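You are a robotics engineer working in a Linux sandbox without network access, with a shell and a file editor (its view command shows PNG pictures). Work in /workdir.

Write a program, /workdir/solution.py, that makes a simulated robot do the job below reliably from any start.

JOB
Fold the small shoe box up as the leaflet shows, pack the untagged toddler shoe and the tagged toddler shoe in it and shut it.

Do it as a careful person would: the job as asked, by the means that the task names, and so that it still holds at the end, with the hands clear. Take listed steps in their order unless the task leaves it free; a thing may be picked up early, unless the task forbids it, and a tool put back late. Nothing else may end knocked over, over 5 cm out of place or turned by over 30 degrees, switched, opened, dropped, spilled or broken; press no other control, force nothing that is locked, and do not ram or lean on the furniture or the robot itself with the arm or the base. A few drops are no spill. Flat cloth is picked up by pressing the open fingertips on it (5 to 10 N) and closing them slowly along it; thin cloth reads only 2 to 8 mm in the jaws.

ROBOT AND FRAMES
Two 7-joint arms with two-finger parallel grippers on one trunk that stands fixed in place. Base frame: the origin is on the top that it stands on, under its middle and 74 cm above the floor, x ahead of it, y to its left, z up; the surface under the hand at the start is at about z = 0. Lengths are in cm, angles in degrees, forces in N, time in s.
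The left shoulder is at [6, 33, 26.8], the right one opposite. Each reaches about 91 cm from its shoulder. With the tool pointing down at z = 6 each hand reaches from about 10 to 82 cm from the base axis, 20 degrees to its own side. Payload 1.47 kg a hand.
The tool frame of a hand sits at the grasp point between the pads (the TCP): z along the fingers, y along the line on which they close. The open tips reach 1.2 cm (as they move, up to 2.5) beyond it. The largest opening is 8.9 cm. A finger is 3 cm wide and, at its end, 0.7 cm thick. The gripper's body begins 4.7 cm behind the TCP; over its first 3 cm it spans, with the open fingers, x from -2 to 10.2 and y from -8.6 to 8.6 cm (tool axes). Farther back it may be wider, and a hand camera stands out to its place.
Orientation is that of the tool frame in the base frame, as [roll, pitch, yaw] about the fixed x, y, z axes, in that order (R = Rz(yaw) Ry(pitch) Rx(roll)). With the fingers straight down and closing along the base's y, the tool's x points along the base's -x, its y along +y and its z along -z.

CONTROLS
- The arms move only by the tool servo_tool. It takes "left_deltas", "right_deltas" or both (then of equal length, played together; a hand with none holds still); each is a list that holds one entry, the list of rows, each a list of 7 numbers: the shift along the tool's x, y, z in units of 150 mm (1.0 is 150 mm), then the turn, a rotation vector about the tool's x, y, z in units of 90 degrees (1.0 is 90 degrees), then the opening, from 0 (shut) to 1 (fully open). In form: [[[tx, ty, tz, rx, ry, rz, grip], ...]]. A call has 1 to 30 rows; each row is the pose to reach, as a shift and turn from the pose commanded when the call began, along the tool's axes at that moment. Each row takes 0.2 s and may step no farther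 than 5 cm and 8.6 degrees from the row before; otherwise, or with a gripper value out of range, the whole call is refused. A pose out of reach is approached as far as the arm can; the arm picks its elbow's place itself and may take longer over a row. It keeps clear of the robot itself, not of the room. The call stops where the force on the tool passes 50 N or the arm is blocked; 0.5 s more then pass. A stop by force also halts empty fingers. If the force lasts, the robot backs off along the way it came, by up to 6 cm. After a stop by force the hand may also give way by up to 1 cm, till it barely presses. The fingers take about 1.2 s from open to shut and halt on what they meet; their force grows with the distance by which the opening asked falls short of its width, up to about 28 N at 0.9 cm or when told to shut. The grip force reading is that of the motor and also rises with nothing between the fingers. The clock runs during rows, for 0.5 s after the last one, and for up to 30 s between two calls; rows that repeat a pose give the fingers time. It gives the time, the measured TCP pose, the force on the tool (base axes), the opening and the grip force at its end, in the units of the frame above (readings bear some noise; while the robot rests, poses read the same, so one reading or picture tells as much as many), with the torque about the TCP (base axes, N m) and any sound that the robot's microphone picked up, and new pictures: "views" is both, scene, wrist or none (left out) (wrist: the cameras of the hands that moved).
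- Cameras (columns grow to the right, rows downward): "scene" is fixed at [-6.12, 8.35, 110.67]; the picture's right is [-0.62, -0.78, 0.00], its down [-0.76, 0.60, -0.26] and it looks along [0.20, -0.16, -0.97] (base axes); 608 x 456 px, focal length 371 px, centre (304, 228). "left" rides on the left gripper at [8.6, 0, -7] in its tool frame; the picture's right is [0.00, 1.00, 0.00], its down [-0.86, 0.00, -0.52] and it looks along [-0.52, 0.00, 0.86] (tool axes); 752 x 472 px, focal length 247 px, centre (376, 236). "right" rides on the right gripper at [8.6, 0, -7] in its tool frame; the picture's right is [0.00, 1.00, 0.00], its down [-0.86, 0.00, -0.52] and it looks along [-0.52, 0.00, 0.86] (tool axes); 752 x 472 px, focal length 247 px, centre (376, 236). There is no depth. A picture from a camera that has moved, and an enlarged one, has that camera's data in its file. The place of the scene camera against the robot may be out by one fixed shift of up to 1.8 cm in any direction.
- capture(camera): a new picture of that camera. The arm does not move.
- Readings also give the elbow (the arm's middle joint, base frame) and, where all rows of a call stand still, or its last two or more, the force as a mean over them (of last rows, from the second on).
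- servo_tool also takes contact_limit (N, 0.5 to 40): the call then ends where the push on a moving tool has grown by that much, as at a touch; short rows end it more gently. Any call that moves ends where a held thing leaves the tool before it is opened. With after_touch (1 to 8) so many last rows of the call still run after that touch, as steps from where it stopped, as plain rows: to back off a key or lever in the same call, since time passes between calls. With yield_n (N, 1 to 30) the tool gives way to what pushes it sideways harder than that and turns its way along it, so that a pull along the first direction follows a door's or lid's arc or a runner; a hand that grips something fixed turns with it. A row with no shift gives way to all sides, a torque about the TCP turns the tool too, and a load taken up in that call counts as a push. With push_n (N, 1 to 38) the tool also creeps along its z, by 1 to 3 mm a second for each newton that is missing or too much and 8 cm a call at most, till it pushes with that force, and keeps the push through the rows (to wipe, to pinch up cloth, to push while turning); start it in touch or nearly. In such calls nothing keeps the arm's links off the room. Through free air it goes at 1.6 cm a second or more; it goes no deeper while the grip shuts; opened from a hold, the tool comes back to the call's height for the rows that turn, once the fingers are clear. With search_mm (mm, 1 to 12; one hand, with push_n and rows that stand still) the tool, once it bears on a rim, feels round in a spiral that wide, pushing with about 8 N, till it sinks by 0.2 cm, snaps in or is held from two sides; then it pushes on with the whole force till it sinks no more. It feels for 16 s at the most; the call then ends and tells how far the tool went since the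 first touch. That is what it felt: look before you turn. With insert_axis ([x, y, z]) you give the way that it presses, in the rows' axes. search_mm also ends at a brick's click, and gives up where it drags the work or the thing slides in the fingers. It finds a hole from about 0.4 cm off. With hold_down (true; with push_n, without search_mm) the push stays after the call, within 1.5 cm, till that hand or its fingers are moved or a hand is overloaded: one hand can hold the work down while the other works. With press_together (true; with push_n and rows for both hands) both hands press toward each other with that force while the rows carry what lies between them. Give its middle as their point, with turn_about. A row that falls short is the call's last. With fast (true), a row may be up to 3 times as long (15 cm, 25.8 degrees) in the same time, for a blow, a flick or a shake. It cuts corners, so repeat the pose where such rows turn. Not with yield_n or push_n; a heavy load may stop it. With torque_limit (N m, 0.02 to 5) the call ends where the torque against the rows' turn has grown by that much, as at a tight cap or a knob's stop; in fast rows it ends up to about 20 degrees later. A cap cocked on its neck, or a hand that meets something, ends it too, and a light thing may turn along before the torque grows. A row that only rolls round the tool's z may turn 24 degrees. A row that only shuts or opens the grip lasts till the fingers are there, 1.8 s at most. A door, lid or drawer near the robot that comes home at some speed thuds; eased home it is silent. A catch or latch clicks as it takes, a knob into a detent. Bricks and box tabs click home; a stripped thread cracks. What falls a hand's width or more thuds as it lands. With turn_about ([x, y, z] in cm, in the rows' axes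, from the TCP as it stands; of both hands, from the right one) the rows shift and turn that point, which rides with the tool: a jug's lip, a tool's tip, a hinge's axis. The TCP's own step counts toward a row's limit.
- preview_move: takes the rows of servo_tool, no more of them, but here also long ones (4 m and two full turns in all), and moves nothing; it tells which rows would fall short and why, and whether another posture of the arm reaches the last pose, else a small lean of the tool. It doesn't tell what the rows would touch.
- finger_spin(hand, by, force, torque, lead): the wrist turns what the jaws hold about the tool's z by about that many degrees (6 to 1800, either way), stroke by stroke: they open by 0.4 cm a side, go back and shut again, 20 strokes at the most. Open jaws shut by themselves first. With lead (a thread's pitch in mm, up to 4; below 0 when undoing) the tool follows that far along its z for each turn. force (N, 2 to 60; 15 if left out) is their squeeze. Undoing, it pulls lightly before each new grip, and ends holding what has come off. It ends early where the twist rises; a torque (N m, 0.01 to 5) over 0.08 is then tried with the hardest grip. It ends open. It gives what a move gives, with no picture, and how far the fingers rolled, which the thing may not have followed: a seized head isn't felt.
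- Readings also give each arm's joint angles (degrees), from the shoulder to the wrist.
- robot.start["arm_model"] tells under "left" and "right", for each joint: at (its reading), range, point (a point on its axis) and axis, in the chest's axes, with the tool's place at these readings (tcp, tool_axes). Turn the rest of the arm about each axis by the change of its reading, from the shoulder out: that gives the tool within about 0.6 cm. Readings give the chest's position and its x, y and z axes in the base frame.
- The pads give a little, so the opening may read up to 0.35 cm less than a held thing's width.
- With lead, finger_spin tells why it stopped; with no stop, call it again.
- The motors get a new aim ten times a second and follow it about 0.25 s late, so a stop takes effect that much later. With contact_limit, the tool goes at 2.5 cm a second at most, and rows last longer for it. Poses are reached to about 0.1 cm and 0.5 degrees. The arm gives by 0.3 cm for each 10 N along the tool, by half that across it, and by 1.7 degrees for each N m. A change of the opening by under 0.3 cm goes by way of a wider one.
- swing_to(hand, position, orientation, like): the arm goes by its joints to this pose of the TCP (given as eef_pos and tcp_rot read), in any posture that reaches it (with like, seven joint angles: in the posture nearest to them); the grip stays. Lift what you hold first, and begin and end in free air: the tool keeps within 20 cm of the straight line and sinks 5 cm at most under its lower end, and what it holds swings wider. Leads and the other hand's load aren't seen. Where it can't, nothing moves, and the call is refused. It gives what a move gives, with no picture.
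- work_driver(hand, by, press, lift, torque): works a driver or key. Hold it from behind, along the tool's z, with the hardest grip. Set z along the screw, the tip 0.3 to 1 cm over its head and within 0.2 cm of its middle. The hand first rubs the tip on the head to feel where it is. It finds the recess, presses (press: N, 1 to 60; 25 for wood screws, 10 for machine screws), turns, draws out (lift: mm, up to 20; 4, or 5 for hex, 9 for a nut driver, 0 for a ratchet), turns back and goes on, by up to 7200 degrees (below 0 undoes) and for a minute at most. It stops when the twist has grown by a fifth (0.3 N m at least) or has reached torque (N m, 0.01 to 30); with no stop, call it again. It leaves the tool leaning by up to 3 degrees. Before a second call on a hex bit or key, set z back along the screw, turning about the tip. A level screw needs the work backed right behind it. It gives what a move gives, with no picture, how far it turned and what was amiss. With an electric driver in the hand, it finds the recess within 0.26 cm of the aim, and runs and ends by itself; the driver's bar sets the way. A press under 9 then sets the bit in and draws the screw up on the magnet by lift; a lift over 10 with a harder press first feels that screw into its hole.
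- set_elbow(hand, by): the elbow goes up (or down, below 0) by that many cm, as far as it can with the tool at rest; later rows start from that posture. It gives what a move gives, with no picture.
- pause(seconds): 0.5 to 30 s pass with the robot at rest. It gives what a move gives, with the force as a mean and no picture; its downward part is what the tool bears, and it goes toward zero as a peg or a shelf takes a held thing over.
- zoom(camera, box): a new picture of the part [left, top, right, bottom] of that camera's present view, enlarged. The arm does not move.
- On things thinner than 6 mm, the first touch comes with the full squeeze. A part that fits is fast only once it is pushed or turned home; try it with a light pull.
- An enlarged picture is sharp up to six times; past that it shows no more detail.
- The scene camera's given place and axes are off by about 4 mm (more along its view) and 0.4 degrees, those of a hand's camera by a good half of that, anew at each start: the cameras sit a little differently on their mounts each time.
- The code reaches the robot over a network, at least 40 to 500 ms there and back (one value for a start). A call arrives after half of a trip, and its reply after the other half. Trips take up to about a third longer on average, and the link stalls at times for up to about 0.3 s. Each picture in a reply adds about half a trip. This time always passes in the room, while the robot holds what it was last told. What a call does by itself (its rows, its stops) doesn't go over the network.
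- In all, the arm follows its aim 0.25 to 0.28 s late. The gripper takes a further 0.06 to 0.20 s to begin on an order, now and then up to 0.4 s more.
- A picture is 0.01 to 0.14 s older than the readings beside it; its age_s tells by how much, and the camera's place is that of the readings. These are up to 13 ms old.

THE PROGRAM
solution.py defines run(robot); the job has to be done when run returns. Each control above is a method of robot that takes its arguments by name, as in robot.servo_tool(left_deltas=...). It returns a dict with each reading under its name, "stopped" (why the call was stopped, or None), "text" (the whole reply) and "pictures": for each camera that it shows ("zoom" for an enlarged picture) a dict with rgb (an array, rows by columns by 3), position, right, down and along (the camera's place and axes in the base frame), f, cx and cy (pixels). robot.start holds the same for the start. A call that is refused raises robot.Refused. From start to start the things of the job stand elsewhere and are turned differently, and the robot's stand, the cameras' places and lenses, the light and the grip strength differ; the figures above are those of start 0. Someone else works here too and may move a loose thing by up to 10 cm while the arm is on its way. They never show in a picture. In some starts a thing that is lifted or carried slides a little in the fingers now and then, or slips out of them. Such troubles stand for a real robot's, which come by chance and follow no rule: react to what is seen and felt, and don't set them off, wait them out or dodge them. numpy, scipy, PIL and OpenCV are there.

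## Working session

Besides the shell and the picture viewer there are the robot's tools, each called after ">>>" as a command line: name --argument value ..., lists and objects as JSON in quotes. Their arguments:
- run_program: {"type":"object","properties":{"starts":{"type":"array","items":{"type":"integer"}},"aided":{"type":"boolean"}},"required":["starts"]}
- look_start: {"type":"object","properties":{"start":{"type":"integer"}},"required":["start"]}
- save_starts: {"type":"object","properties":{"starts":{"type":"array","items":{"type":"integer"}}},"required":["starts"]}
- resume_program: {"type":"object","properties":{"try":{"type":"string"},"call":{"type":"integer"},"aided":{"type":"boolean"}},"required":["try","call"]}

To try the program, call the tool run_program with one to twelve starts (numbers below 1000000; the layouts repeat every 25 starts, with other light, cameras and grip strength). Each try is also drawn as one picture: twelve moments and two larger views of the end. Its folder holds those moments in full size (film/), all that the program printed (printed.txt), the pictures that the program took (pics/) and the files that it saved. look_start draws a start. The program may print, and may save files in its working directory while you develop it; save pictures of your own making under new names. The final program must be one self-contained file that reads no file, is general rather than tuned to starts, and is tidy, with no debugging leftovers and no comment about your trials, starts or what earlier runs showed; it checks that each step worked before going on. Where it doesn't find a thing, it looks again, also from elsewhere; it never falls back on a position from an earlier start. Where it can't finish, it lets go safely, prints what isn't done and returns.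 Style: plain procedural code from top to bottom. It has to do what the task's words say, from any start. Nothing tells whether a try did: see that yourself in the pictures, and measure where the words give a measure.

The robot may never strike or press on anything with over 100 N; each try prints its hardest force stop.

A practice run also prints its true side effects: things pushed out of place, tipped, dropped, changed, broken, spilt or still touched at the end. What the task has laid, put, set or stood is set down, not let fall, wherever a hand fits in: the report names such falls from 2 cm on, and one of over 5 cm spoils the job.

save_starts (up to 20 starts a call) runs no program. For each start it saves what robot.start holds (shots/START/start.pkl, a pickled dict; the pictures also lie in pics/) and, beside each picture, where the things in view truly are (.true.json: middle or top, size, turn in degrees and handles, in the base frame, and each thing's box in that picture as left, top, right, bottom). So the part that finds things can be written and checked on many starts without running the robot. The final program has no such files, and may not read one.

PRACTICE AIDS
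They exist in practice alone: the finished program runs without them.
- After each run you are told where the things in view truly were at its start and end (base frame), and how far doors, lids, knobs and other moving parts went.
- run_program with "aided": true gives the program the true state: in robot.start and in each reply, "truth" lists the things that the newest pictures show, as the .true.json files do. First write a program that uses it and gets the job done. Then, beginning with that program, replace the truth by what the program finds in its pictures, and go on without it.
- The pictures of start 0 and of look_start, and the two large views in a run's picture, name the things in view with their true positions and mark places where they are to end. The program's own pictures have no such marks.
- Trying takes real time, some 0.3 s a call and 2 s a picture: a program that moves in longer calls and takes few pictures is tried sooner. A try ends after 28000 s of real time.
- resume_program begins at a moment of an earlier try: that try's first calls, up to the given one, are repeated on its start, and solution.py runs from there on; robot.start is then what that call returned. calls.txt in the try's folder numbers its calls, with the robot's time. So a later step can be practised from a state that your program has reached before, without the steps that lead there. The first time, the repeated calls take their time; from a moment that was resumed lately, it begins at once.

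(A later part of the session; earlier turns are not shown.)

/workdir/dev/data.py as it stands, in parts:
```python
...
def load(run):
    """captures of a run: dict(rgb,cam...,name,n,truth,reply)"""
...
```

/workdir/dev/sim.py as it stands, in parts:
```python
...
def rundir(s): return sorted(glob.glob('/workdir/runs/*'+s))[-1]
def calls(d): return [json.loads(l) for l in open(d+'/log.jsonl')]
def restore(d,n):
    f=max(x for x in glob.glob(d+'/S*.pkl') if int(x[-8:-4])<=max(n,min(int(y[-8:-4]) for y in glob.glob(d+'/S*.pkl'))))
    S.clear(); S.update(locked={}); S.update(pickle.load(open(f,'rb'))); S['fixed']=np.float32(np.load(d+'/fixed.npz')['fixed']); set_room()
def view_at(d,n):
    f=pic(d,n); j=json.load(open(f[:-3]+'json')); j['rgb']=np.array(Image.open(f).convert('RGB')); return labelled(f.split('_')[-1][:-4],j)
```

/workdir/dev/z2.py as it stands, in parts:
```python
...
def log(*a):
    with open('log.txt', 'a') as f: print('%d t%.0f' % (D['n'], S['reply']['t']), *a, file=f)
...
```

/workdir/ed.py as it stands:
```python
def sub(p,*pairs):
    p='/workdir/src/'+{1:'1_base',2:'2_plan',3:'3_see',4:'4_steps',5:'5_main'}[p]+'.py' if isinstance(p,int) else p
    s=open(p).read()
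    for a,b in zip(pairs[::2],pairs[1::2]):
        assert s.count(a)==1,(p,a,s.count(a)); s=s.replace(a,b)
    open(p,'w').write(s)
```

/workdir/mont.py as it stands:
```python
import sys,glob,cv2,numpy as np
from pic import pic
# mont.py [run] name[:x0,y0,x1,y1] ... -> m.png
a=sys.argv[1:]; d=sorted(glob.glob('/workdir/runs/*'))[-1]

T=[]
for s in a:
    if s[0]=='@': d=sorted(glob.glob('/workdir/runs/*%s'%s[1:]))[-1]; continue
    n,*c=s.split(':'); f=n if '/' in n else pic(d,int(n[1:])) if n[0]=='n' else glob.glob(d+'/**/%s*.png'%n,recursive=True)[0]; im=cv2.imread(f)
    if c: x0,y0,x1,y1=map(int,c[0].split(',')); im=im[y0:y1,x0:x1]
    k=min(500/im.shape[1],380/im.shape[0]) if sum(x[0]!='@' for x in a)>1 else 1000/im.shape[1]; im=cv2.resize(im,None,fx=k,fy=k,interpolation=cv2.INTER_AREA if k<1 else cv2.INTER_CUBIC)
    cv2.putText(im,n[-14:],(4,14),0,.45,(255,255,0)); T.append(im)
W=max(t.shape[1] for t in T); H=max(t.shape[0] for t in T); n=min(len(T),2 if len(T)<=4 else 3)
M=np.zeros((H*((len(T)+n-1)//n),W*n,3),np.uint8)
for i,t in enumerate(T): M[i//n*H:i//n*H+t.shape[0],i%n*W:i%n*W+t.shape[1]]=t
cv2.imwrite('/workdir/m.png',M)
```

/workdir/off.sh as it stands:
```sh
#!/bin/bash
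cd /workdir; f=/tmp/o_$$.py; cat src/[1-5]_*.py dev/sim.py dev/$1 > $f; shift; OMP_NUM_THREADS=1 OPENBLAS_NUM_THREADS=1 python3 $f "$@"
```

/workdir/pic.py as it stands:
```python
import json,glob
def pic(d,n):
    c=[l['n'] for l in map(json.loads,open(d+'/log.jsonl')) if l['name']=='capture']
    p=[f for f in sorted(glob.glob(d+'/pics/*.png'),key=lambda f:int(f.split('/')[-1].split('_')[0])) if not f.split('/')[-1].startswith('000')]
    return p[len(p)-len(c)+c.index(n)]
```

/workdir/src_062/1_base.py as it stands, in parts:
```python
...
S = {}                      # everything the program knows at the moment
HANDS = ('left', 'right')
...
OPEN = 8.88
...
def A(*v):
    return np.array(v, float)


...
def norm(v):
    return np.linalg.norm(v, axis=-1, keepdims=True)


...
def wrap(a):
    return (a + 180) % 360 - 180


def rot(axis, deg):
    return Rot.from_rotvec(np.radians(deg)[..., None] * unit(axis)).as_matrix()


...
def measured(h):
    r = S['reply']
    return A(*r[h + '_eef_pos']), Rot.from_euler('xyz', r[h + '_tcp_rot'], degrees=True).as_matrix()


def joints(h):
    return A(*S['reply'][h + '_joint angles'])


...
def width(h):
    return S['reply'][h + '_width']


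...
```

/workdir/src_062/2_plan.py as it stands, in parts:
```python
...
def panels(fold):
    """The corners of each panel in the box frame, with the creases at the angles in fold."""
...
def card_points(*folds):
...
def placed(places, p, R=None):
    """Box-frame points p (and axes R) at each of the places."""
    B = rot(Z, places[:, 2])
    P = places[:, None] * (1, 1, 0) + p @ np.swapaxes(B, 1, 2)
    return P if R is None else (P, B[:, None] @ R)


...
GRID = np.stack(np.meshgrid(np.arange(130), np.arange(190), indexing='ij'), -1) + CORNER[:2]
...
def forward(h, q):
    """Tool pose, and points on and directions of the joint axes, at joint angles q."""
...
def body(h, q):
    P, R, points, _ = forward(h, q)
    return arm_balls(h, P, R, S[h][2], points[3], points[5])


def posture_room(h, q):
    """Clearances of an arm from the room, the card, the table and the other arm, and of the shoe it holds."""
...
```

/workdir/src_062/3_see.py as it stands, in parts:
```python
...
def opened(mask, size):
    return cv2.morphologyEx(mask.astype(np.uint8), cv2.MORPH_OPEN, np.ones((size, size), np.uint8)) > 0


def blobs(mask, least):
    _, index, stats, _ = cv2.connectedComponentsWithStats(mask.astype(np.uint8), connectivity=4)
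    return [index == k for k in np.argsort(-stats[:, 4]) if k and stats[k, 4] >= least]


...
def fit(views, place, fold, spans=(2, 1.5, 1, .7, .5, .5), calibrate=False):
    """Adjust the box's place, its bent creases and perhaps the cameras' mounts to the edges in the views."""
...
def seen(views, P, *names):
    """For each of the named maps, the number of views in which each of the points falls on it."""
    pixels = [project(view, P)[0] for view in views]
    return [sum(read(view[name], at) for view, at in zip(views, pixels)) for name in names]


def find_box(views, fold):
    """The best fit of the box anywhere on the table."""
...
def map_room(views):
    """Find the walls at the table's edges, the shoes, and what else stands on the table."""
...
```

```bash
cd /workdir && cat > dev/s13.py <<'E'
d=rundir(sys.argv[1]); n=int(sys.argv[2]); restore(d,n); L=calls(d)
prev=[l for l in L if l['n']<n and 'left_eef_pos' in l['r']][-1]; cur=[l for l in L if l['n']==n][0]
S['reply']=prev['r']; h=cur['kw']['hand']
for k in HANDS: S[k]=*measured(k),width(k)/OPEN
q0=joints(h); q1=A(*cur['r'][h+'_joint angles'])
q=np.linspace(q0,q1,7); B=rot(Z,S['place'][2])
print(S['place'],S['fold'])
for qq,m in zip(q,posture_room(h,q)):
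    P,R=forward(h,qq)[:2]; b=(body(h,qq)-S['place']*(1,1,0))@B
    print(((P+2.4*R[:,2]-S['place']*(1,1,0))@B), m, 'z',R[:,2]@B,'x',R[:,0]@B,'cam',b[10])
for l in L:
    if n-4<=l['n']<=n+1: print(l['n'],l['name'],{t['name'][15:]:t.get('now',t['centre']) for t in l['r'].get('truth',[]) if 'small' in t['name']})
E
./off.sh s13.py 062_start60 521 | cut -c1-420
```

```text
[  33.9   10.  -114.9] {('outer', -1): np.float64(39.250270908591276), ('inner', -1): np.float64(46.177319519514285), ('outer', 1): 90, ('top', 1): 90, ('inner', 1): 90, 'back': np.float64(88.51136828458563), 'lid': np.float64(0.6135877855260776), ('wing', -1): np.float64(96.9979621737828), ('wing', 1): np.float64(91.9975000787598), 'tuck': np.float64(74.56042494487744), ('back ear', -1): np.float64(94.35513365122316
[ 3.3 -5.6 12.4] [13.3 -0.  10.7  7.8  6.8] z [-0.3 -0.  -0.9] x [ 0.9 -0.  -0.3] cam [15.6 -5.6 19.3]
[ 5.6 -4.6  9.5] [12.  -0.5  7.9  7.8  5.1] z [-0.2  0.1 -1. ] x [ 1.  -0.1 -0.2] cam [16.8 -6.5 18. ]
[ 8.1 -3.5  7.5] [10.7  1.1  5.8  8.8  3.7] z [-0.1  0.1 -1. ] x [ 1.  -0.3 -0.1] cam [17.7 -7.3 17.1]
[10.7 -2.5  6.2] [9.9 1.  4.4 9.9 3.7] z [ 0.   0.2 -1. ] x [ 0.9 -0.4 -0. ] cam [18.5 -8.1 16.6]
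[13.3 -1.6  5.8] [ 8.7  1.   3.8 10.   5.5] z [ 0.2  0.2 -1. ] x [ 0.8 -0.6  0. ] cam [19.1 -9.  16.3]
[15.8 -1.1  5.9] [ 8.   1.1  3.8 10.1  7.5] z [ 0.3  0.2 -0.9] x [ 0.7 -0.7  0. ] cam [19.5 -9.8 16.4]
[18.1 -0.8  6.7] [ 7.9  2.5  4.4 10.   8.7] z [ 0.4  0.2 -0.9] x [ 0.6 -0.8  0. ] cam [ 19.7 -10.7  16.7]Traceback (most recent call last):
  File "/tmp/o_4977.py", line 1710, in <module>
    if n-4<=l['n']<=n+1: print(l['n'],l['name'],{t['name'][15:]:t.get('now',t['centre']) for t in l['r'].get('truth',[]) if 'small' in t['name']})
                                                                            ~^^^^^^^^^^
KeyError: 'centre'
```

```bash
cd /workdir && cat runs/062_start53/log.txt | cut -c1-150; cat > dev/s14.py <<'E'
d=rundir(sys.argv[1]); L=calls(d)
S.update(fold={},locked={},shoes=[],mounts=np.zeros(12),place=np.zeros(3),load=None); S['mounts known']=np.diag([25.]*12)
ns=[l['n'] for l in L if l['name']=='capture'][:int(sys.argv[2])]; print(ns)
V=[view_at(d,n) for n in ns]
T={t['name']:t for l in L[:40] for t in l['r'].get('truth',[]) or []}
print({k:(v['centre'],v.get('yaw')) for k,v in T.items() if 'toddler' in k or k=='small shoe box'})
for k in range(5,len(V)+1):
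    map_room(V[:k]); b=find_box(V[:k],{})
    print(k,[(s['place'],s['roll']) for s in S['shoes']],b and (b['place'],b['right'],b['wrong'],b['doubt']))
E
./off.sh s14.py 062_start53 9 | cut -c1-300
```

```text
31 t55 END
[6, 8, 12, 14, 16, 21, 25, 27, 31]
{'small shoe box': ([1.4, 16.4, 0.1], -82.0), 'untagged toddler shoe': ([28.9, 31.4, 2.6], 81.0), 'tagged toddler shoe': ([18.9, -9.1, 2.6], 171.0)}
5 [(array([ 28.6,  31.2, -11.8]), 0), (array([18.6, -9.4, 78.3]), 0)] (array([ -3.9,  14.8, -67.1]), np.int64(170), np.int64(420), np.float64(0.14204135184404))
6 [(array([ 28.7,  31.3, -13.4]), 0), (array([18.8, -9.4, 79.1]), 0)] (array([ -3.8,  15. , -67.2]), np.int64(185), np.int64(467), np.float64(0.12496315903203543))
7 [(array([ 28.6,  31.4, -13.6]), 0), (array([18.8, -9.4, 79.1]), 0)] (array([ -3.8,  14.9, -67.1]), np.int64(204), np.int64(480), np.float64(0.12260494308736962))
8 [(array([ 28.6,  31.4, -13.6]), 0), (array([18.8, -9.4, 79.1]), 0)] (array([ -3.8,  14.9, -67.1]), np.int64(204), np.int64(480), np.float64(0.12260494308736962))
9 [(array([ 28.6,  31.4, -13.6]), 0), (array([18.8, -9.4, 78.3]), 0)] (array([ -3.7,  14.8, -66.9]), np.int64(218), np.int64(561), np.float64(0.11153708500857494))
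```

```bash
cd /workdir && python3 mont.py @062_start53 n6 n8 n12 n16 n21 runs/062_start53/film/00_0s.png
```

```text
(no output)
```

View /workdir/m.png

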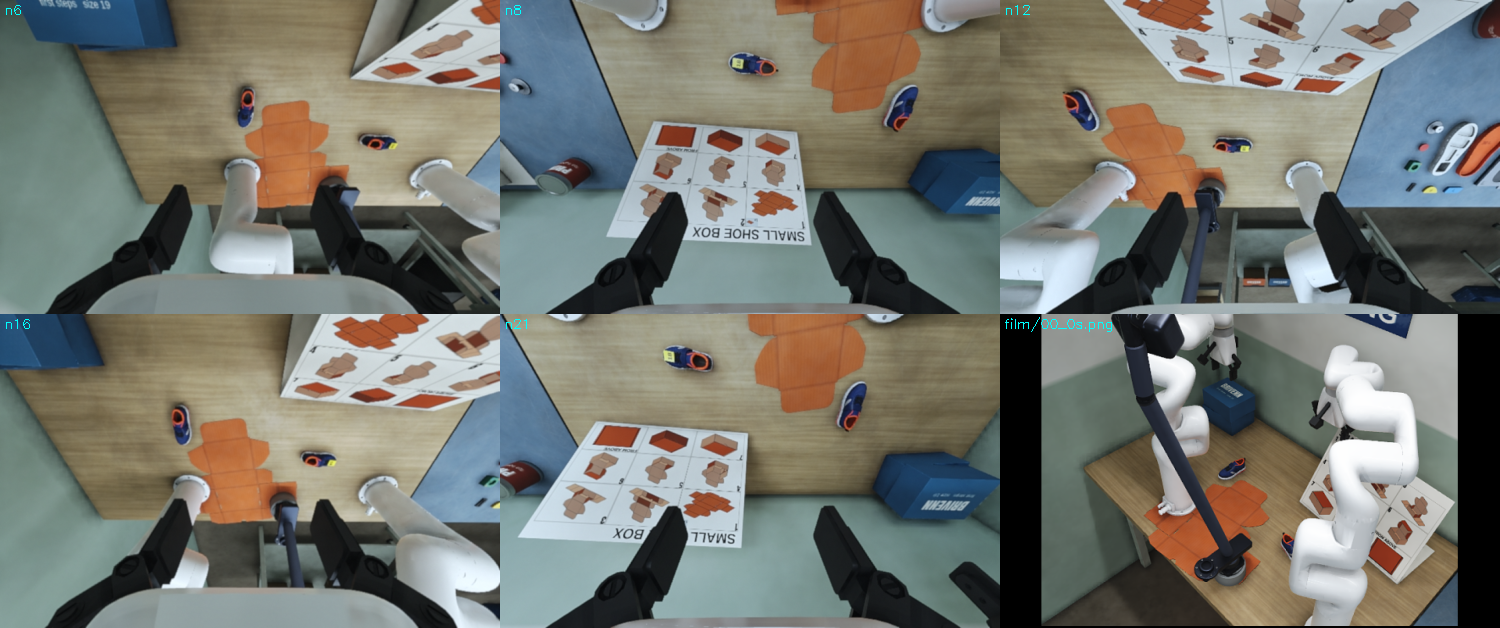

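```bash
cd /workdir && cat > dev/s15.py <<'E'
d=rundir(sys.argv[1]); L=calls(d)
S.update(fold={},locked={},shoes=[],mounts=np.zeros(12),place=np.zeros(3),load=None); S['mounts known']=np.diag([25.]*12)
ns=[l['n'] for l in L if l['name']=='capture'][:5]
V=views=[view_at(d,n) for n in ns]; map_room(V); fold={}
card, table = seen(views, np.dstack([GRID, GRID[..., 0] * 0]), 'card', 'table')
found = blobs(opened((card > table + .5) & (S['room'][..., 0] > -3), 4), 100)
print([(b.sum(),GRID[b].mean(0)) for b in found])
pts = card_points(fold)
trials = np.stack(np.meshgrid(*[np.arange(-10, 11, 2.)] * 2, np.arange(-180, 180, 10.)), -1).reshape(-1, 3)
trials[:, :2] += GRID[found[0]].mean(0) - placed(trials * Z, pts.mean(0)[None])[:, 0, :2]
trials=np.r_[trials,[[1.4,16.4,-82]]]
c, t = seen(views, placed(trials, pts[::2]), 'card', 'table')
score=(c-2*t).sum(1)
for k in list(np.argsort(-score)[:6])+[-1]:
    f=fit(views,trials[k],fold,(3,2,1.5,1,.7,.5)); print(trials[k],score[k].round(),f['place'],f['right'],f['wrong'])
im=np.uint8(np.clip(np.dstack([table*50,table*50,card*50]),0,255)); im[found[0],1]=120
cv2.imwrite('/workdir/m.png',cv2.resize(im[20:110,40:170][::-1,::-1],None,fx=6,fy=6,interpolation=cv2.INTER_NEAREST))
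E
./off.sh s15.py 062_start53 | cut -c1-300
```

```text
[(np.int64(963), array([ 8.5, 18.9]))]
[  5.5  24.  150. ] 198.0 [  7.   23.3 148.3] 120 541
[  -3.1   22.9 -110. ] 186.0 [  -1.7   24.4 -115.2] 127 511
[ -5.1  14.9 -70. ] 185.0 [ -3.9  14.8 -67.1] 170 420
[ 8.3 14.4 40. ] 185.0 [ 8.7 12.6 44.3] 79 488
[  5.5  22.  150. ] 184.0 [  5.3  19.9 153.1] 221 435
[ 6.3 12.4 40. ] 180.0 [ 7.5 12.8 48.2] 108 465
[  1.4  16.4 -82. ] 133.0 [  1.1  16.7 -82.8] 649 35
```

View /workdir/m.png

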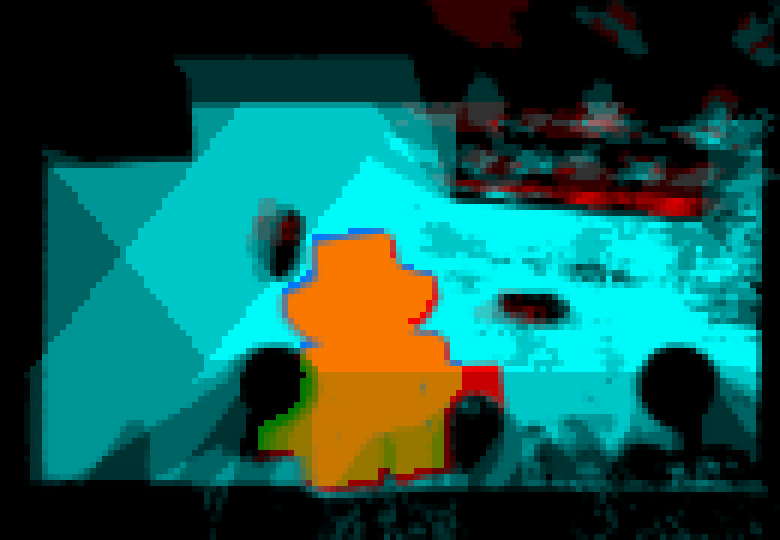

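```bash
cd /workdir && cat ed.py && python3 - <<'E'
from ed import sub
sub(3,"""    pts = card_points(fold)
    trials = np.stack(np.meshgrid(*[np.arange(-10, 11, 2.)] * 2, np.arange(-180, 180, 10.)), -1).reshape(-1, 3)
    trials[:, :2] += GRID[found[0]].mean(0) - placed(trials * Z, pts.mean(0)[None])[:, 0, :2]
    card, table = seen(views, placed(trials, pts[::2]), 'card', 'table')
    score, fits = (card - 2 * table).sum(1), []
    for _ in range(4):
        best = trials[np.argmax(score)]
        fits.append(fit(views, best, fold, (3, 2, 1.5, 1, .7, .5)))
        score[np.abs(wrap(trials[:, 2] - best[2])) < 25] = -np.inf
""","""    pts = np.concatenate([.6 * corners + .4 * corners.mean(0) for corners in panels(fold).values()])
    trials = np.stack(np.meshgrid(*[np.arange(-12, 13, 2.)] * 2, np.arange(-180, 180, 8.)), -1).reshape(-1, 3)
    trials[:, :2] += GRID[found[0]].mean(0) - placed(trials * Z, pts.mean(0)[None])[:, 0, :2]
    card, table = seen(views, placed(trials, pts), 'card', 'table')
    score, fits = ((card - 2 * table) / np.maximum(card + table, 1)).sum(1), []
    while len(fits) < 6 and not any(map(trusted, fits[1:])):
        best = trials[np.argmax(score)]
        fits.append(fit(views, best, fold, (3, 2, 1.5, 1, .7, .5)))
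        score[(np.abs(wrap(trials[:, 2] - best[2])) < 15) & (norm(trials[:, :2] - best[:2])[:, 0] < 5)] = -np.inf
""")
sub(3,"while len(fits) < 6 and not any(map(trusted, fits[1:])):","for _ in range(4):")
E
cat > dev/s16.py <<'E'
for d in sorted(glob.glob('/workdir/runs/06[012]_*')):
    L=calls(d)
    S.update(fold={},locked={},shoes=[],mounts=np.zeros(12),place=np.zeros(3),load=None); S['mounts known']=np.diag([25.]*12)
    V=[view_at(d,l['n']) for l in L[:40] if l['name']=='capture'][:5]
    b=[t for l in L[:20] for t in l['r'].get('truth',[]) or [] if t['name']=='small shoe box'][0]
    map_room(V); F=[]; _f=fit
    def fit(*a,**k): F.append(_f(*a,**k)); return F[-1]
    t=time.time(); f=find_box(V,{}); fit=_f
    print(d[-11:],f['place']-(*b['centre'][:2],b['yaw']),f['right'],f['wrong'],[int(norm(g['place']-f['place'])[0]<1) for g in F],'%.1f'%(time.time()-t),flush=True)
E
timeout 400 ./off.sh s16.py | cut -c1-100
```

```text
def sub(p,*pairs):
    p='/workdir/src/'+{1:'1_base',2:'2_plan',3:'3_see',4:'4_steps',5:'5_main'}[p]+'.py' if isinstance(p,int) else p
    s=open(p).read()
    for a,b in zip(pairs[::2],pairs[1::2]):
        assert s.count(a)==1,(p,a,s.count(a)); s=s.replace(a,b)
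    open(p,'w').write(s)
/060_start0 [ 0.  -0.1  0.5] 1149 28 [1, 0, 0, 0] 1.0
060_start10 [-0.3 -0.   0.1] 982 72 [1, 0, 0, 0] 0.8
060_start11 [-0.   0.4 -0.3] 949 39 [1, 0, 0, 0] 0.8
/060_start2 [-0.1 -0.1  0.2] 952 34 [1, 0, 0, 0] 0.8
/060_start3 [-0.   0.3  0.1] 716 92 [1, 0, 0, 0] 0.8
/060_start4 [ 0.   0.2 -0.6] 975 29 [1, 0, 0, 0] 0.8
/060_start5 [ 0.2  0.1 -0.1] 726 102 [1, 0, 0, 0] 0.7
/060_start6 [-0.1 -0.1  0.3] 780 98 [1, 0, 0, 0] 0.9
/060_start7 [-0.1  0.4 -0.2] 1004 34 [1, 0, 1, 0] 0.8
/060_start8 [-0.  -0.1  0.3] 760 35 [1, 0, 0, 0] 1.0
061_start25 [-0.2 -0.2  0.6] 932 34 [1, 0, 0, 0] 0.9
061_start26 [0.1 0.3 0.3] 1045 23 [1, 0, 0, 1] 1.0
061_start27 [0.  0.1 0.2] 971 81 [1, 0, 0, 0] 0.9
061_start28 [-0.1  0.  -0.3] 695 41 [1, 0, 0, 0] 0.6
061_start29 [-0.1  0.1 -0.3] 999 31 [1, 0, 0, 0] 0.7
061_start30 [-0.  -0.1 -0.1] 706 150 [1, 0, 0, 0] 0.7
061_start34 [-0.2  0.2 -0. ] 873 77 [1, 0, 0, 0] 0.7
061_start35 [0.  0.  0.2] 1029 33 [1, 0, 0, 0] 0.7
061_start36 [ 0.   0.1 -0.3] 960 33 [1, 0, 0, 0] 0.7
061_start37 [ 0.  -0.1  0.1] 1004 32 [1, 0, 1, 0] 0.8
062_start50 [-0.3 -0.   0.5] 979 35 [1, 0, 0, 0] 0.7
062_start51 [0.1 0.  0.2] 1153 39 [1, 1, 0, 0] 0.7
062_start52 [-0.3  0.2  0.2] 954 62 [1, 0, 0, 0] 0.7
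062_start53 [-0.3  0.3 -0.9] 649 35 [1, 0, 0, 0] 0.7
062_start55 [-0.1 -0.3 -0.2] 740 68 [1, 0, 0, 0] 0.7
062_start56 [-0.  -0.1 -0.1] 779 40 [1, 1, 0, 0] 0.7
062_start58 [-0.2  0.   0.2] 839 64 [1, 0, 0, 0] 0.9
062_start60 [ 0.3 -0.2 -0.2] 1049 28 [1, 0, 0, 0] 0.8
062_start61 [ 0.2 -0.  -0.2] 951 38 [1, 0, 0, 0] 0.6
062_start62 [0.1 0.1 0.1] 1008 29 [1, 0, 0, 0] 0.7
```

```bash
cd /workdir && python3 lt.py 062_start56 599 604 r back be- lid w- box | cut -c1-150;  python3 lt.py 062_start56 619 636 r back be- lid w- box | cut -c1-150; python3 lt.py 062_start56 671 676 r back be- lid w- box | cut -c1-150; python3 - <<'E'
import json
for l in map(json.loads,open('/workdir/runs/062_start60/log.jsonl')):
    if l['n'] in (565,566,815,816,735): 
        r=l['r']; t=r['text']; print(l['n'],len(l['kw']['left_deltas'][0]),r['left_eef_pos'],r['left_joint angles'],r['right_joint angles'],t[t.find('chest axes')+60:][-260:].replace('\n',' '))
E
```

```text
599 t1151 r2 r(-10.6,13.2,8.9) F(-0,0,-0) w0.0 back=43 be-=97 lid=-1 w-=95 box=0.1,-0.1,0.1,0  
601 t1154 r10 r(-10.6,10.7,5.7) F(0,-0,0) w0.0 back=43 be-=97 lid=-1 w-=95 box=0.1,-0.1,0.1,0  
602 t1157 r11 r(-8.2,9.7,5.1) F(-0,3,3) w0.0 back=41 be-=98 lid=-1 w-=116 box=0.1,-0.1,0.1,0  
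603 t1162 r20 r(-8.1,4.3,5.5) F(-0,-0,-0) w0.0 back=44 be-=105 lid=? w-=96 box=0.1,-0.1,0.1,0  
604 t1164 r6 r(-8.1,3.8,5.0) F(0,-0,0) w0.0 back=44 be-=104 lid=? w-=96 box=0.1,-0.1,0.1,0  
620 t1187 r10 r(-10.7,10.4,5.7) F(-0,1,0) w0.0 back=44 be-=98 lid=0 w-=96 box=0.0,-0.2,0.1,-0  
621 t1190 r11 r(-8.2,9.4,5.1) F(-0,2,3) w0.0 back=42 be-=98 lid=0 w-=115 box=0.0,-0.2,0.1,-0  
622 t1195 r20 r(-8.3,4.1,5.9) F(-0,1,6) w0.0 back=91 be-=106 lid=-1 w-=116 box=0.0,-0.2,0.1,-0  
623 t1196 r5 r(-8.2,3.5,5.8) F(-1,1,7) w0.0 back=? be-=115 lid=-1 w-=102 box=0.0,-0.2,0.1,-0  
624 t1198 r4 r(-8.3,3.1,5.5) F(-1,-0,7) w0.0 back=? be-=118 lid=2 w-=96 box=0.0,-0.2,0.1,-0  
625 t1199 r4 r(-8.2,3.1,5.5) F(-1,0,11) w0.0 back=? be-=118 lid=1 w-=96 box=0.0,-0.2,0.1,-0  
626 t1201 r3 r(-8.2,3.1,5.5) F(-1,-0,11) w0.0 back=? be-=118 lid=1 w-=96 box=0.0,-0.2,0.1,-0  
627 t1202 r3 r(-8.2,3.1,5.5) F(-0,-1,12) w0.0 back=? be-=118 lid=1 w-=96 box=0.0,-0.2,0.1,-0  
628 t1204 l3 r(-8.2,3.1,5.5) F(-1,-1,12) w0.0 back=? be-=118 lid=1 w-=96 box=0.0,-0.2,0.1,-0  
629 t1205 l3 r(-8.2,3.7,4.3) F(-1,0,-1) w0.0 back=44 be-=99 lid=? w-=96 box=0.1,-0.9,1.2,-3  
630 t1207 l1 r(-8.2,3.6,4.3) F(-0,-0,0) w0.0 back=44 be-=100 lid=0 w-=96 box=0.2,-1.0,0.1,-3  
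631 t1209 sw r(-8.2,3.6,4.3) F(-0,0,-0) w0.0 back=44 be-=100 lid=0 w-=96 box=0.2,-1.0,0.1,-3  
632 t1210 sw r(-8.2,3.6,4.3) F(1,0,0) w0.0 back=44 be-=100 lid=0 w-=96 box=0.2,-1.0,0.1,-3  
633 t1212 sw r(-8.2,3.6,4.3) F(2,-1,-0) w0.0 back=44 be-=100 lid=0 w-=96 box=0.2,-1.0,0.1,-3  
634 t1213 l2 r(-8.2,3.6,4.3) F(1,1,-1) w0.0 back=44 be-=100 lid=0 w-=96 box=0.2,-1.0,0.1,-3  
636 t1215 l5 r(-8.2,3.6,4.3) F(-0,-0,-0) w0.0 back=44 be-=100 lid=0 w-=96 box=0.2,-1.0,0.1,-3  
672 t1277 r10 r(-10.6,10.6,5.6) F(-0,0,-0) w0.0 back=43 be-=98 lid=0 w-=96 box=0.1,0.1,0.1,0  
673 t1280 r11 r(-8.2,9.7,5.1) F(-1,2,3) w0.0 back=42 be-=98 lid=0 w-=112 box=0.1,0.1,0.1,0  
674 t1284 r20 r(-8.3,4.2,5.9) F(-1,-0,6) w0.0 back=92 be-=106 lid=-0 w-=112 box=0.1,0.1,0.1,0  
675 t1286 r5 r(-8.3,3.7,5.7) F(-1,1,7) w0.0 back=? be-=115 lid=-0 w-=96 box=0.1,0.1,0.1,0  
676 t1288 r4 r(-8.2,3.6,4.7) F(0,-0,1) w0.0 back=42 be-=102 lid=? w-=96 box=0.1,0.1,0.2,0  
565 11 [35.2, 15.65, 4.74] [-43.0, -19.7, 96.0, 158.4, 114.8, 4.9, 106.2] [55.1, 9.0, 12.7, 140.7, -46.9, 38.4, -54.9] 0.0, 1.0]]
566 5 [33.89, 16.15, 7.87] [14.1, -6.8, 37.2, 155.5, 129.3, -12.0, 82.7] [55.1, 9.0, 12.7, 140.7, -46.9, 38.4, -54.9] 0.0, 1.0]]
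735 11 [35.91, 9.85, 6.16] [56.6, 3.7, -6.8, 146.2, 131.3, -6.4, 71.2] [58.3, 4.9, 9.9, 145.3, -41.7, 40.5, -49.8] 0]] stops so far: 1 stopped in row 9 (left hand): the arm was blocked (arm near the other arm); the commanded pose is now the measured one
815 11 [36.61, 11.06, 4.5] [79.7, 9.9, -34.7, 142.2, 154.8, -5.3, 42.9] [62.7, 5.8, 5.3, 144.3, -42.3, 40.3, -48.8] 0.0, 1.0]] stops so far: 1
816 5 [34.12, 12.44, 10.07] [174.6, 6.6, -134.1, 144.1, 175.3, -15.2, 17.7] [62.7, 5.8, 5.3, 144.3, -42.2, 40.4, -48.9] 0.0, 1.0]] stops so far: 1
```

```bash
cd /workdir && cat > an9.py <<'E'
import json,sys,glob,numpy as np
np.set_printoptions(precision=0,suppress=True,linewidth=200)
for d in sorted(glob.glob('/workdir/runs/06[012]_*')):
    L=[l for l in map(json.loads,open(d+'/log.jsonl')) if 'left_eef_pos' in l['r']]
    st={int(l.split()[0]):l.split('==')[1].strip()[-18:] for l in open(d+'/log.txt') if '==' in l}
    seg={}
    for a,b in zip(L,L[1:]):
        if b['name']!='servo_tool': continue
        h=[k for k in b['kw'] if 'delt' in k][0][:-7]; q0=np.array(a['r'][h+'_joint angles']); q=np.array(b['r'][h+'_joint angles'])
        bad='as far as the arm can' in b['r']['text'] or 'blocked' in (b['r']['stopped'] or '')
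        if q[5]<14 or bad:
            k=(st[max(n for n in st if n<=b['n'])] if st and min(st)<=b['n'] else '',h[0]); s=seg.setdefault(k,[b['n'],99,0,0,0])
            s[1]=min(s[1],q[5]); s[2]=max(s[2],np.abs(q-q0)[[0,2]].max()); s[3]+=bad; s[4]=max(s[4],abs(q[4]))
    for k,s in seg.items(): print(d[-11:],k,'n%d j6min %.0f dj13 %.0f bad %d j5 %.0f'%tuple(s))
E
python3 an9.py
```

```text
/060_start0 ('oving a shoe aside', 'l') n30 j6min 97 dj13 5 bad 1 j5 2
060_start10 ("e ('front ear', 1)", 'r') n141 j6min 11 dj13 12 bad 0 j5 75
060_start10 ("e ('back ear', -1)", 'l') n218 j6min 84 dj13 18 bad 1 j5 7
060_start10 ("e ('back ear', -1)", 'r') n219 j6min 53 dj13 0 bad 3 j5 1
060_start10 ("rease ('inner', 1)", 'r') n388 j6min 7 dj13 14 bad 0 j5 65
060_start10 ("rease ('outer', 1)", 'r') n419 j6min 7 dj13 14 bad 0 j5 65
060_start11 ("e ('front ear', 1)", 'r') n253 j6min 14 dj13 4 bad 0 j5 29
/060_start3 ("e ('front ear', 1)", 'r') n144 j6min 6 dj13 5 bad 0 j5 30
/060_start3 ("crease ('wing', 1)", 'r') n321 j6min 10 dj13 9 bad 0 j5 13
/060_start4 ('oving a shoe aside', 'l') n35 j6min 3 dj13 32 bad 0 j5 117
/060_start4 ("e ('front ear', 1)", 'r') n279 j6min 9 dj13 3 bad 0 j5 26
/060_start4 ("crease ('wing', 1)", 'r') n433 j6min 6 dj13 10 bad 0 j5 25
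/060_start4 ("rease ('wing', -1)", 'l') n480 j6min 6 dj13 21 bad 0 j5 8
/060_start4 ("ease ('outer', -1)", 'r') n770 j6min 99 dj13 2 bad 1 j5 9
/060_start5 ("e ('front ear', 1)", 'r') n236 j6min 11 dj13 5 bad 0 j5 23
/060_start5 ("se ('back ear', 1)", 'r') n298 j6min 14 dj13 0 bad 0 j5 19
/060_start6 ("e ('front ear', 1)", 'r') n276 j6min 11 dj13 5 bad 0 j5 41
/060_start6 ('shutting the lid', 'l') n1031 j6min 77 dj13 2 bad 1 j5 12
/060_start7 ("e ('front ear', 1)", 'r') n304 j6min 10 dj13 4 bad 0 j5 51
/060_start7 ("crease ('wing', 1)", 'r') n474 j6min -5 dj13 18 bad 0 j5 63
/060_start7 ("rease ('wing', -1)", 'l') n519 j6min 7 dj13 21 bad 0 j5 8
/060_start8 ("e ('front ear', 1)", 'r') n131 j6min 9 dj13 17 bad 0 j5 64
/060_start8 ("rease ('outer', 1)", 'r') n449 j6min 12 dj13 4 bad 0 j5 23
/060_start8 ("ease ('outer', -1)", 'r') n609 j6min -14 dj13 39 bad 0 j5 8
061_start26 ('g the crease front', 'r') n67 j6min 14 dj13 0 bad 0 j5 72
061_start26 (" ('front ear', -1)", 'r') n146 j6min 9 dj13 8 bad 0 j5 9
061_start26 ('ng the crease tuck', 'r') n295 j6min -2 dj13 16 bad 0 j5 55
061_start26 ("crease ('wing', 1)", 'r') n324 j6min -9 dj13 13 bad 0 j5 44
061_start27 ("rease ('wing', -1)", 'r') n438 j6min 14 dj13 0 bad 0 j5 43
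061_start27 ("rease ('outer', 1)", 'l') n466 j6min -0 dj13 24 bad 0 j5 71
061_start28 ("e ('front ear', 1)", 'r') n118 j6min 8 dj13 3 bad 0 j5 19
061_start28 ("rease ('inner', 1)", 'r') n275 j6min 10 dj13 5 bad 0 j5 35
061_start28 ("crease ('wing', 1)", 'r') n357 j6min 11 dj13 7 bad 0 j5 20
061_start29 ("e ('front ear', 1)", 'r') n127 j6min 6 dj13 6 bad 0 j5 30
061_start29 ("rease ('inner', 1)", 'r') n272 j6min 9 dj13 3 bad 0 j5 23
061_start29 ("crease ('wing', 1)", 'r') n346 j6min 7 dj13 10 bad 0 j5 56
061_start30 ("e ('front ear', 1)", 'r') n123 j6min 10 dj13 5 bad 0 j5 33
061_start30 ("rease ('inner', 1)", 'r') n288 j6min 13 dj13 4 bad 0 j5 33
061_start34 ("e ('front ear', 1)", 'r') n111 j6min 11 dj13 3 bad 0 j5 54
061_start34 ("rease ('inner', 1)", 'r') n253 j6min 5 dj13 5 bad 0 j5 31
061_start34 ('ng the crease tuck', 'r') n303 j6min 9 dj13 10 bad 0 j5 20
061_start34 ("crease ('wing', 1)", 'r') n333 j6min 12 dj13 8 bad 0 j5 80
061_start35 (" ('front ear', -1)", 'r') n144 j6min 14 dj13 0 bad 0 j5 39
061_start35 ("e ('back ear', -1)", 'r') n193 j6min 1 dj13 2 bad 0 j5 8
061_start37 ("e ('front ear', 1)", 'r') n169 j6min 8 dj13 15 bad 0 j5 70
061_start37 (" ('front ear', -1)", 'r') n201 j6min 7 dj13 19 bad 0 j5 30
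061_start37 ("rease ('outer', 1)", 'r') n497 j6min 12 dj13 4 bad 0 j5 47
062_start50 ("e ('front ear', 1)", 'r') n135 j6min 6 dj13 19 bad 0 j5 13
062_start50 ("ease ('inner', -1)", 'r') n264 j6min 14 dj13 29 bad 0 j5 74
062_start50 ("ease ('outer', -1)", 'l') n549 j6min 11 dj13 2 bad 0 j5 54
062_start51 ('g the crease front', 'r') n75 j6min 14 dj13 0 bad 0 j5 72
062_start51 (" ('front ear', -1)", 'r') n152 j6min 11 dj13 27 bad 0 j5 24
062_start51 ("rease ('inner', 1)", 'r') n274 j6min 9 dj13 7 bad 0 j5 64
062_start51 ("ease ('outer', -1)", 'r') n562 j6min 99 dj13 0 bad 1 j5 8
062_start52 (" ('front ear', -1)", 'r') n146 j6min 10 dj13 10 bad 0 j5 7
062_start52 ("rease ('inner', 1)", 'r') n269 j6min 9 dj13 6 bad 0 j5 21
062_start52 ("rease ('wing', -1)", 'l') n389 j6min -1 dj13 51 bad 1 j5 74
062_start55 ("e ('front ear', 1)", 'r') n125 j6min 11 dj13 5 bad 0 j5 32
062_start55 ("rease ('inner', 1)", 'r') n291 j6min 13 dj13 5 bad 0 j5 37
062_start55 ("rease ('wing', -1)", 'l') n432 j6min 6 dj13 111 bad 0 j5 38
062_start55 ("rease ('outer', 1)", 'r') n587 j6min 13 dj13 4 bad 0 j5 61
062_start56 ("e ('front ear', 1)", 'r') n125 j6min 6 dj13 5 bad 0 j5 36
062_start56 ("rease ('inner', 1)", 'r') n283 j6min 13 dj13 2 bad 0 j5 21
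062_start56 ("rease ('wing', -1)", 'l') n404 j6min -5 dj13 4 bad 0 j5 81
062_start56 ("rease ('outer', 1)", 'l') n446 j6min -8 dj13 96 bad 0 j5 47
062_start58 (" ('front ear', -1)", 'r') n173 j6min 8 dj13 10 bad 0 j5 69
062_start58 ("ease ('inner', -1)", 'r') n246 j6min 10 dj13 39 bad 0 j5 83
062_start58 ('ng the crease tuck', 'r') n325 j6min 7 dj13 4 bad 0 j5 114
062_start58 ("crease ('wing', 1)", 'r') n352 j6min -32 dj13 16 bad 0 j5 71
062_start58 ("ease ('outer', -1)", 'l') n526 j6min 9 dj13 3 bad 0 j5 50
062_start60 ("e ('front ear', 1)", 'r') n119 j6min 14 dj13 14 bad 0 j5 14
062_start60 (" ('front ear', -1)", 'r') n134 j6min 12 dj13 8 bad 0 j5 40
062_start60 ("e ('back ear', -1)", 'r') n184 j6min 1 dj13 3 bad 0 j5 5
062_start60 ("ease ('outer', -1)", 'l') n555 j6min -39 dj13 99 bad 6 j5 176
062_start60 ("ease ('outer', -1)", 'r') n569 j6min 1 dj13 8 bad 1 j5 44
062_start61 ("e ('front ear', 1)", 'r') n126 j6min 12 dj13 5 bad 0 j5 36
062_start61 ("rease ('inner', 1)", 'r') n279 j6min 11 dj13 3 bad 0 j5 20
062_start61 ("rease ('wing', -1)", 'l') n407 j6min 6 dj13 24 bad 0 j5 14
062_start62 ("e ('front ear', 1)", 'l') n103 j6min 6 dj13 16 bad 0 j5 76
062_start62 ("ease ('outer', -1)", 'l') n483 j6min 13 dj13 1 bad 0 j5 52
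```

```bash
cd /workdir && cat > an8.py <<'E'
import json,sys,glob,numpy as np
np.set_printoptions(precision=0,suppress=True,linewidth=200)
ok=[]
for d in sorted(glob.glob('/workdir/runs/%s_*'%sys.argv[1])):
    L=[l for l in map(json.loads,open(d+'/log.jsonl'))]
    prev=None
    for l in L:
        r=l['r']
        if 'left_eef_pos' not in r: continue
        if l['name']=='swing_to' and prev:
            h=l['kw']['hand']; q0=np.array(prev[h+'_joint angles']); q1=np.array(r[h+'_joint angles']); like=np.array(l['kw']['like'])
            off=np.abs(q1-like)[[0,1,3,5]].max()
            if off>28: print(d[-2:],l['n'],h[0],'off%.0f'%off,q1,like,np.array(l['kw']['position']))
            else: ok.append(like)
        prev=r
ok=np.array(ok); print(len(ok)); print(np.percentile(ok,[0,.5,2,98,99.5,100],axis=0))
print(ok[ok[:,1]<-55])
E
python3 an8.py '06[012]' | cut -c1-200 | tail -60; python3 -c "
import pickle;print(pickle.load(open('/workdir/shots/0/start.pkl','rb'))['arm_model']['left']['range'])"
```

```text
11 340 r off42 [-10. -32. -49. 101.  27.  89. -40.] [ 31. -70. -46. 102. -19.  86.  -2.] [ 29. -63.  53.]
t5 935 l off31 [ 51. -47. -42. 117. -77.  94.  78.] [  81.  -70.  -40.  116. -100.  125.   79.] [42. 62. 47.]
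t6 950 l off58 [-58. -45. -13. 118.  55.  90. 111.] [ -1. -65. -28. 122.  12.  64. 144.] [30. 50. 60.]
t8 79 r off127 [-44. -32.  24.  52.  96. -72. -84.] [-40. -65.   4.  99. -81.  55. 109.] [  0. -43.  93.]
26 62 r off142 [-47. -35.  14. 140. -95. -79. 168.] [-20. -65.   8. 153.  79.  63.  11.] [ 39. -21.  47.]
26 702 r off148 [ -76.  -31.   10.  104. -141.  -80.  171.] [-15. -61. -10. 132.  -0.  67.  31.] [ 32. -46.  50.]
58 134 r off180 [ 128.  -41.  -14.   90.  148.  -94. -115.] [ 69. -62.  -6. 118.   2.  86.  29.] [ 17. -14.  56.]
58 135 r off42 [ 118.  -36.  -22.   89.  101.  -26. -107.] [ 76. -33.  -7. 103.  74.  -3. -58.] [31.  1. 83.]
58 453 r off141 [ 104.  -37.   -6.  118.  138.  -77. -118.] [ 45. -70.  11. 142.   0.  64.  15.] [ 21. -10.  46.]
60 677 l off139 [ -48.  -54.   19.  118. -149.  -71.  -18.] [  16.  -70.    6.  143.  -16.   68. -148.] [32. 28. 46.]
4870
[[-128.  -70. -118.   30.  -85.   -3. -167.]
 [ -84.  -56.  -75.   69.  -50.   17. -157.]
 [ -54.  -49.  -48.   85.  -37.   26. -137.]
 [  80.   33.   56.  168.   41.  101.  138.]
 [ 108.   44.   82.  170.   61.  113.  155.]
 [ 168.   57.   98.  173.  164.  162.  173.]]
[[  -6.  -56.   -0.  144.   -0.   92.   54.]
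 [  47.  -65.  -41.  146.    8.   56.   51.]
 [ 109.  -57.  -80.  145.   -8.  105.   23.]
 [ -16.  -64.  -45.  126.  -17.  124.  -17.]
 [  56.  -59.    7.  165.  -22.   86.   -2.]
 [  49.  -64.    1.   74.   11.   65.   90.]
 [ -43.  -70.   48.  152.  -34.   54.   83.]
 [  74.  -56.  -13.  150.  -21.   89.  -46.]
 [ 110.  -61.  -19.  161.  -31.   85.  -69.]
 [  13.  -61.   43.  140.   56.   39. -128.]
 [  73.  -67.    8.  139.  -37.   98.   69.]
 [  21.  -58.  -19.  125.  -27.  153.  141.]
 [  29.  -58.   -8.  153.   -7.   85.   28.]
 [  12.  -65.   -0.  147.   -0.   99.   -3.]
 [  49.  -60.  -34.  137.    1.   78.  -84.]
 [  13.  -66.   60.  160.   -6.   70.  -26.]
 [   0.  -64.    0.  160.    0.   84.   45.]
 [ -27.  -56.   -0.  157.   -0.   79.  -87.]
 [ -32.  -58.    0.  162.    9.   74.  -54.]
 [ -43.  -66.   -2.  154.    8.   78.    3.]
 [ -48.  -65.   -8.  154.   -1.   67.   91.]
 [ -17.  -55.  -29.  161.  -21.   61.  102.]
 [ -83.  -55.   50.  168.    6.   36.  100.]
 [   2.  -58.    0.  144.   -0.   93.   77.]
 [   2.  -57.   -0.  142.   -0.   95.    2.]
 [   2.  -56.   -0.  140.   -0.   96.  -73.]
 [   2.  -56.    0.  138.   -0.   97. -148.]
 [ -23.  -57.   22.  116.   41.  135.  -22.]
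 [ -22.  -64.   -5.  139.  -11.   97.  -34.]]
[[-175.0, 175.0], [-116.0, 118.0], [-175.0, 175.0], [-3.0, 181.0], [-175.0, 175.0], [-95.0, 178.0], [-175.0, 175.0]]
```

```bash
cd /workdir && grep -H "hover" runs/06[012]_*/log.txt | python3 -c "
import sys,re
n=0
for l in sys.stdin:
    m=re.search(r' r(\d+) w(\d+) d',l); r,w=int(m[1]),int(m[2]); n+=1
    if w>max(18,.45*r): print(l[5:].strip()[:110])
print(n)"
```

```text
060_start10/log.txt:477 t842   hover l 0.2,-0.0,0.7 err(-0.2,0.3,-1.1) r36 w20 d0.21
060_start3/log.txt:564 t948   hover l 0.1,0.5,1.0 err(-0.2,-0.3,-0.4) r27 w29 d0.24
061_start28/log.txt:543 t1227   hover l 0.4,0.9,-1.5 err(-0.4,-1.4,1.6) r27 w26 d0.38
062_start56/log.txt:635 t1213   hover l 0.1,0.5,-3.5 err(-0.3,-0.7,2.9) r27 w25 d0.27
062_start60/log.txt:554 t1236   hover l 0.1,0.0,-0.1 err(0.0,-0.1,0.2) r19 w41 d0.29
1306
```

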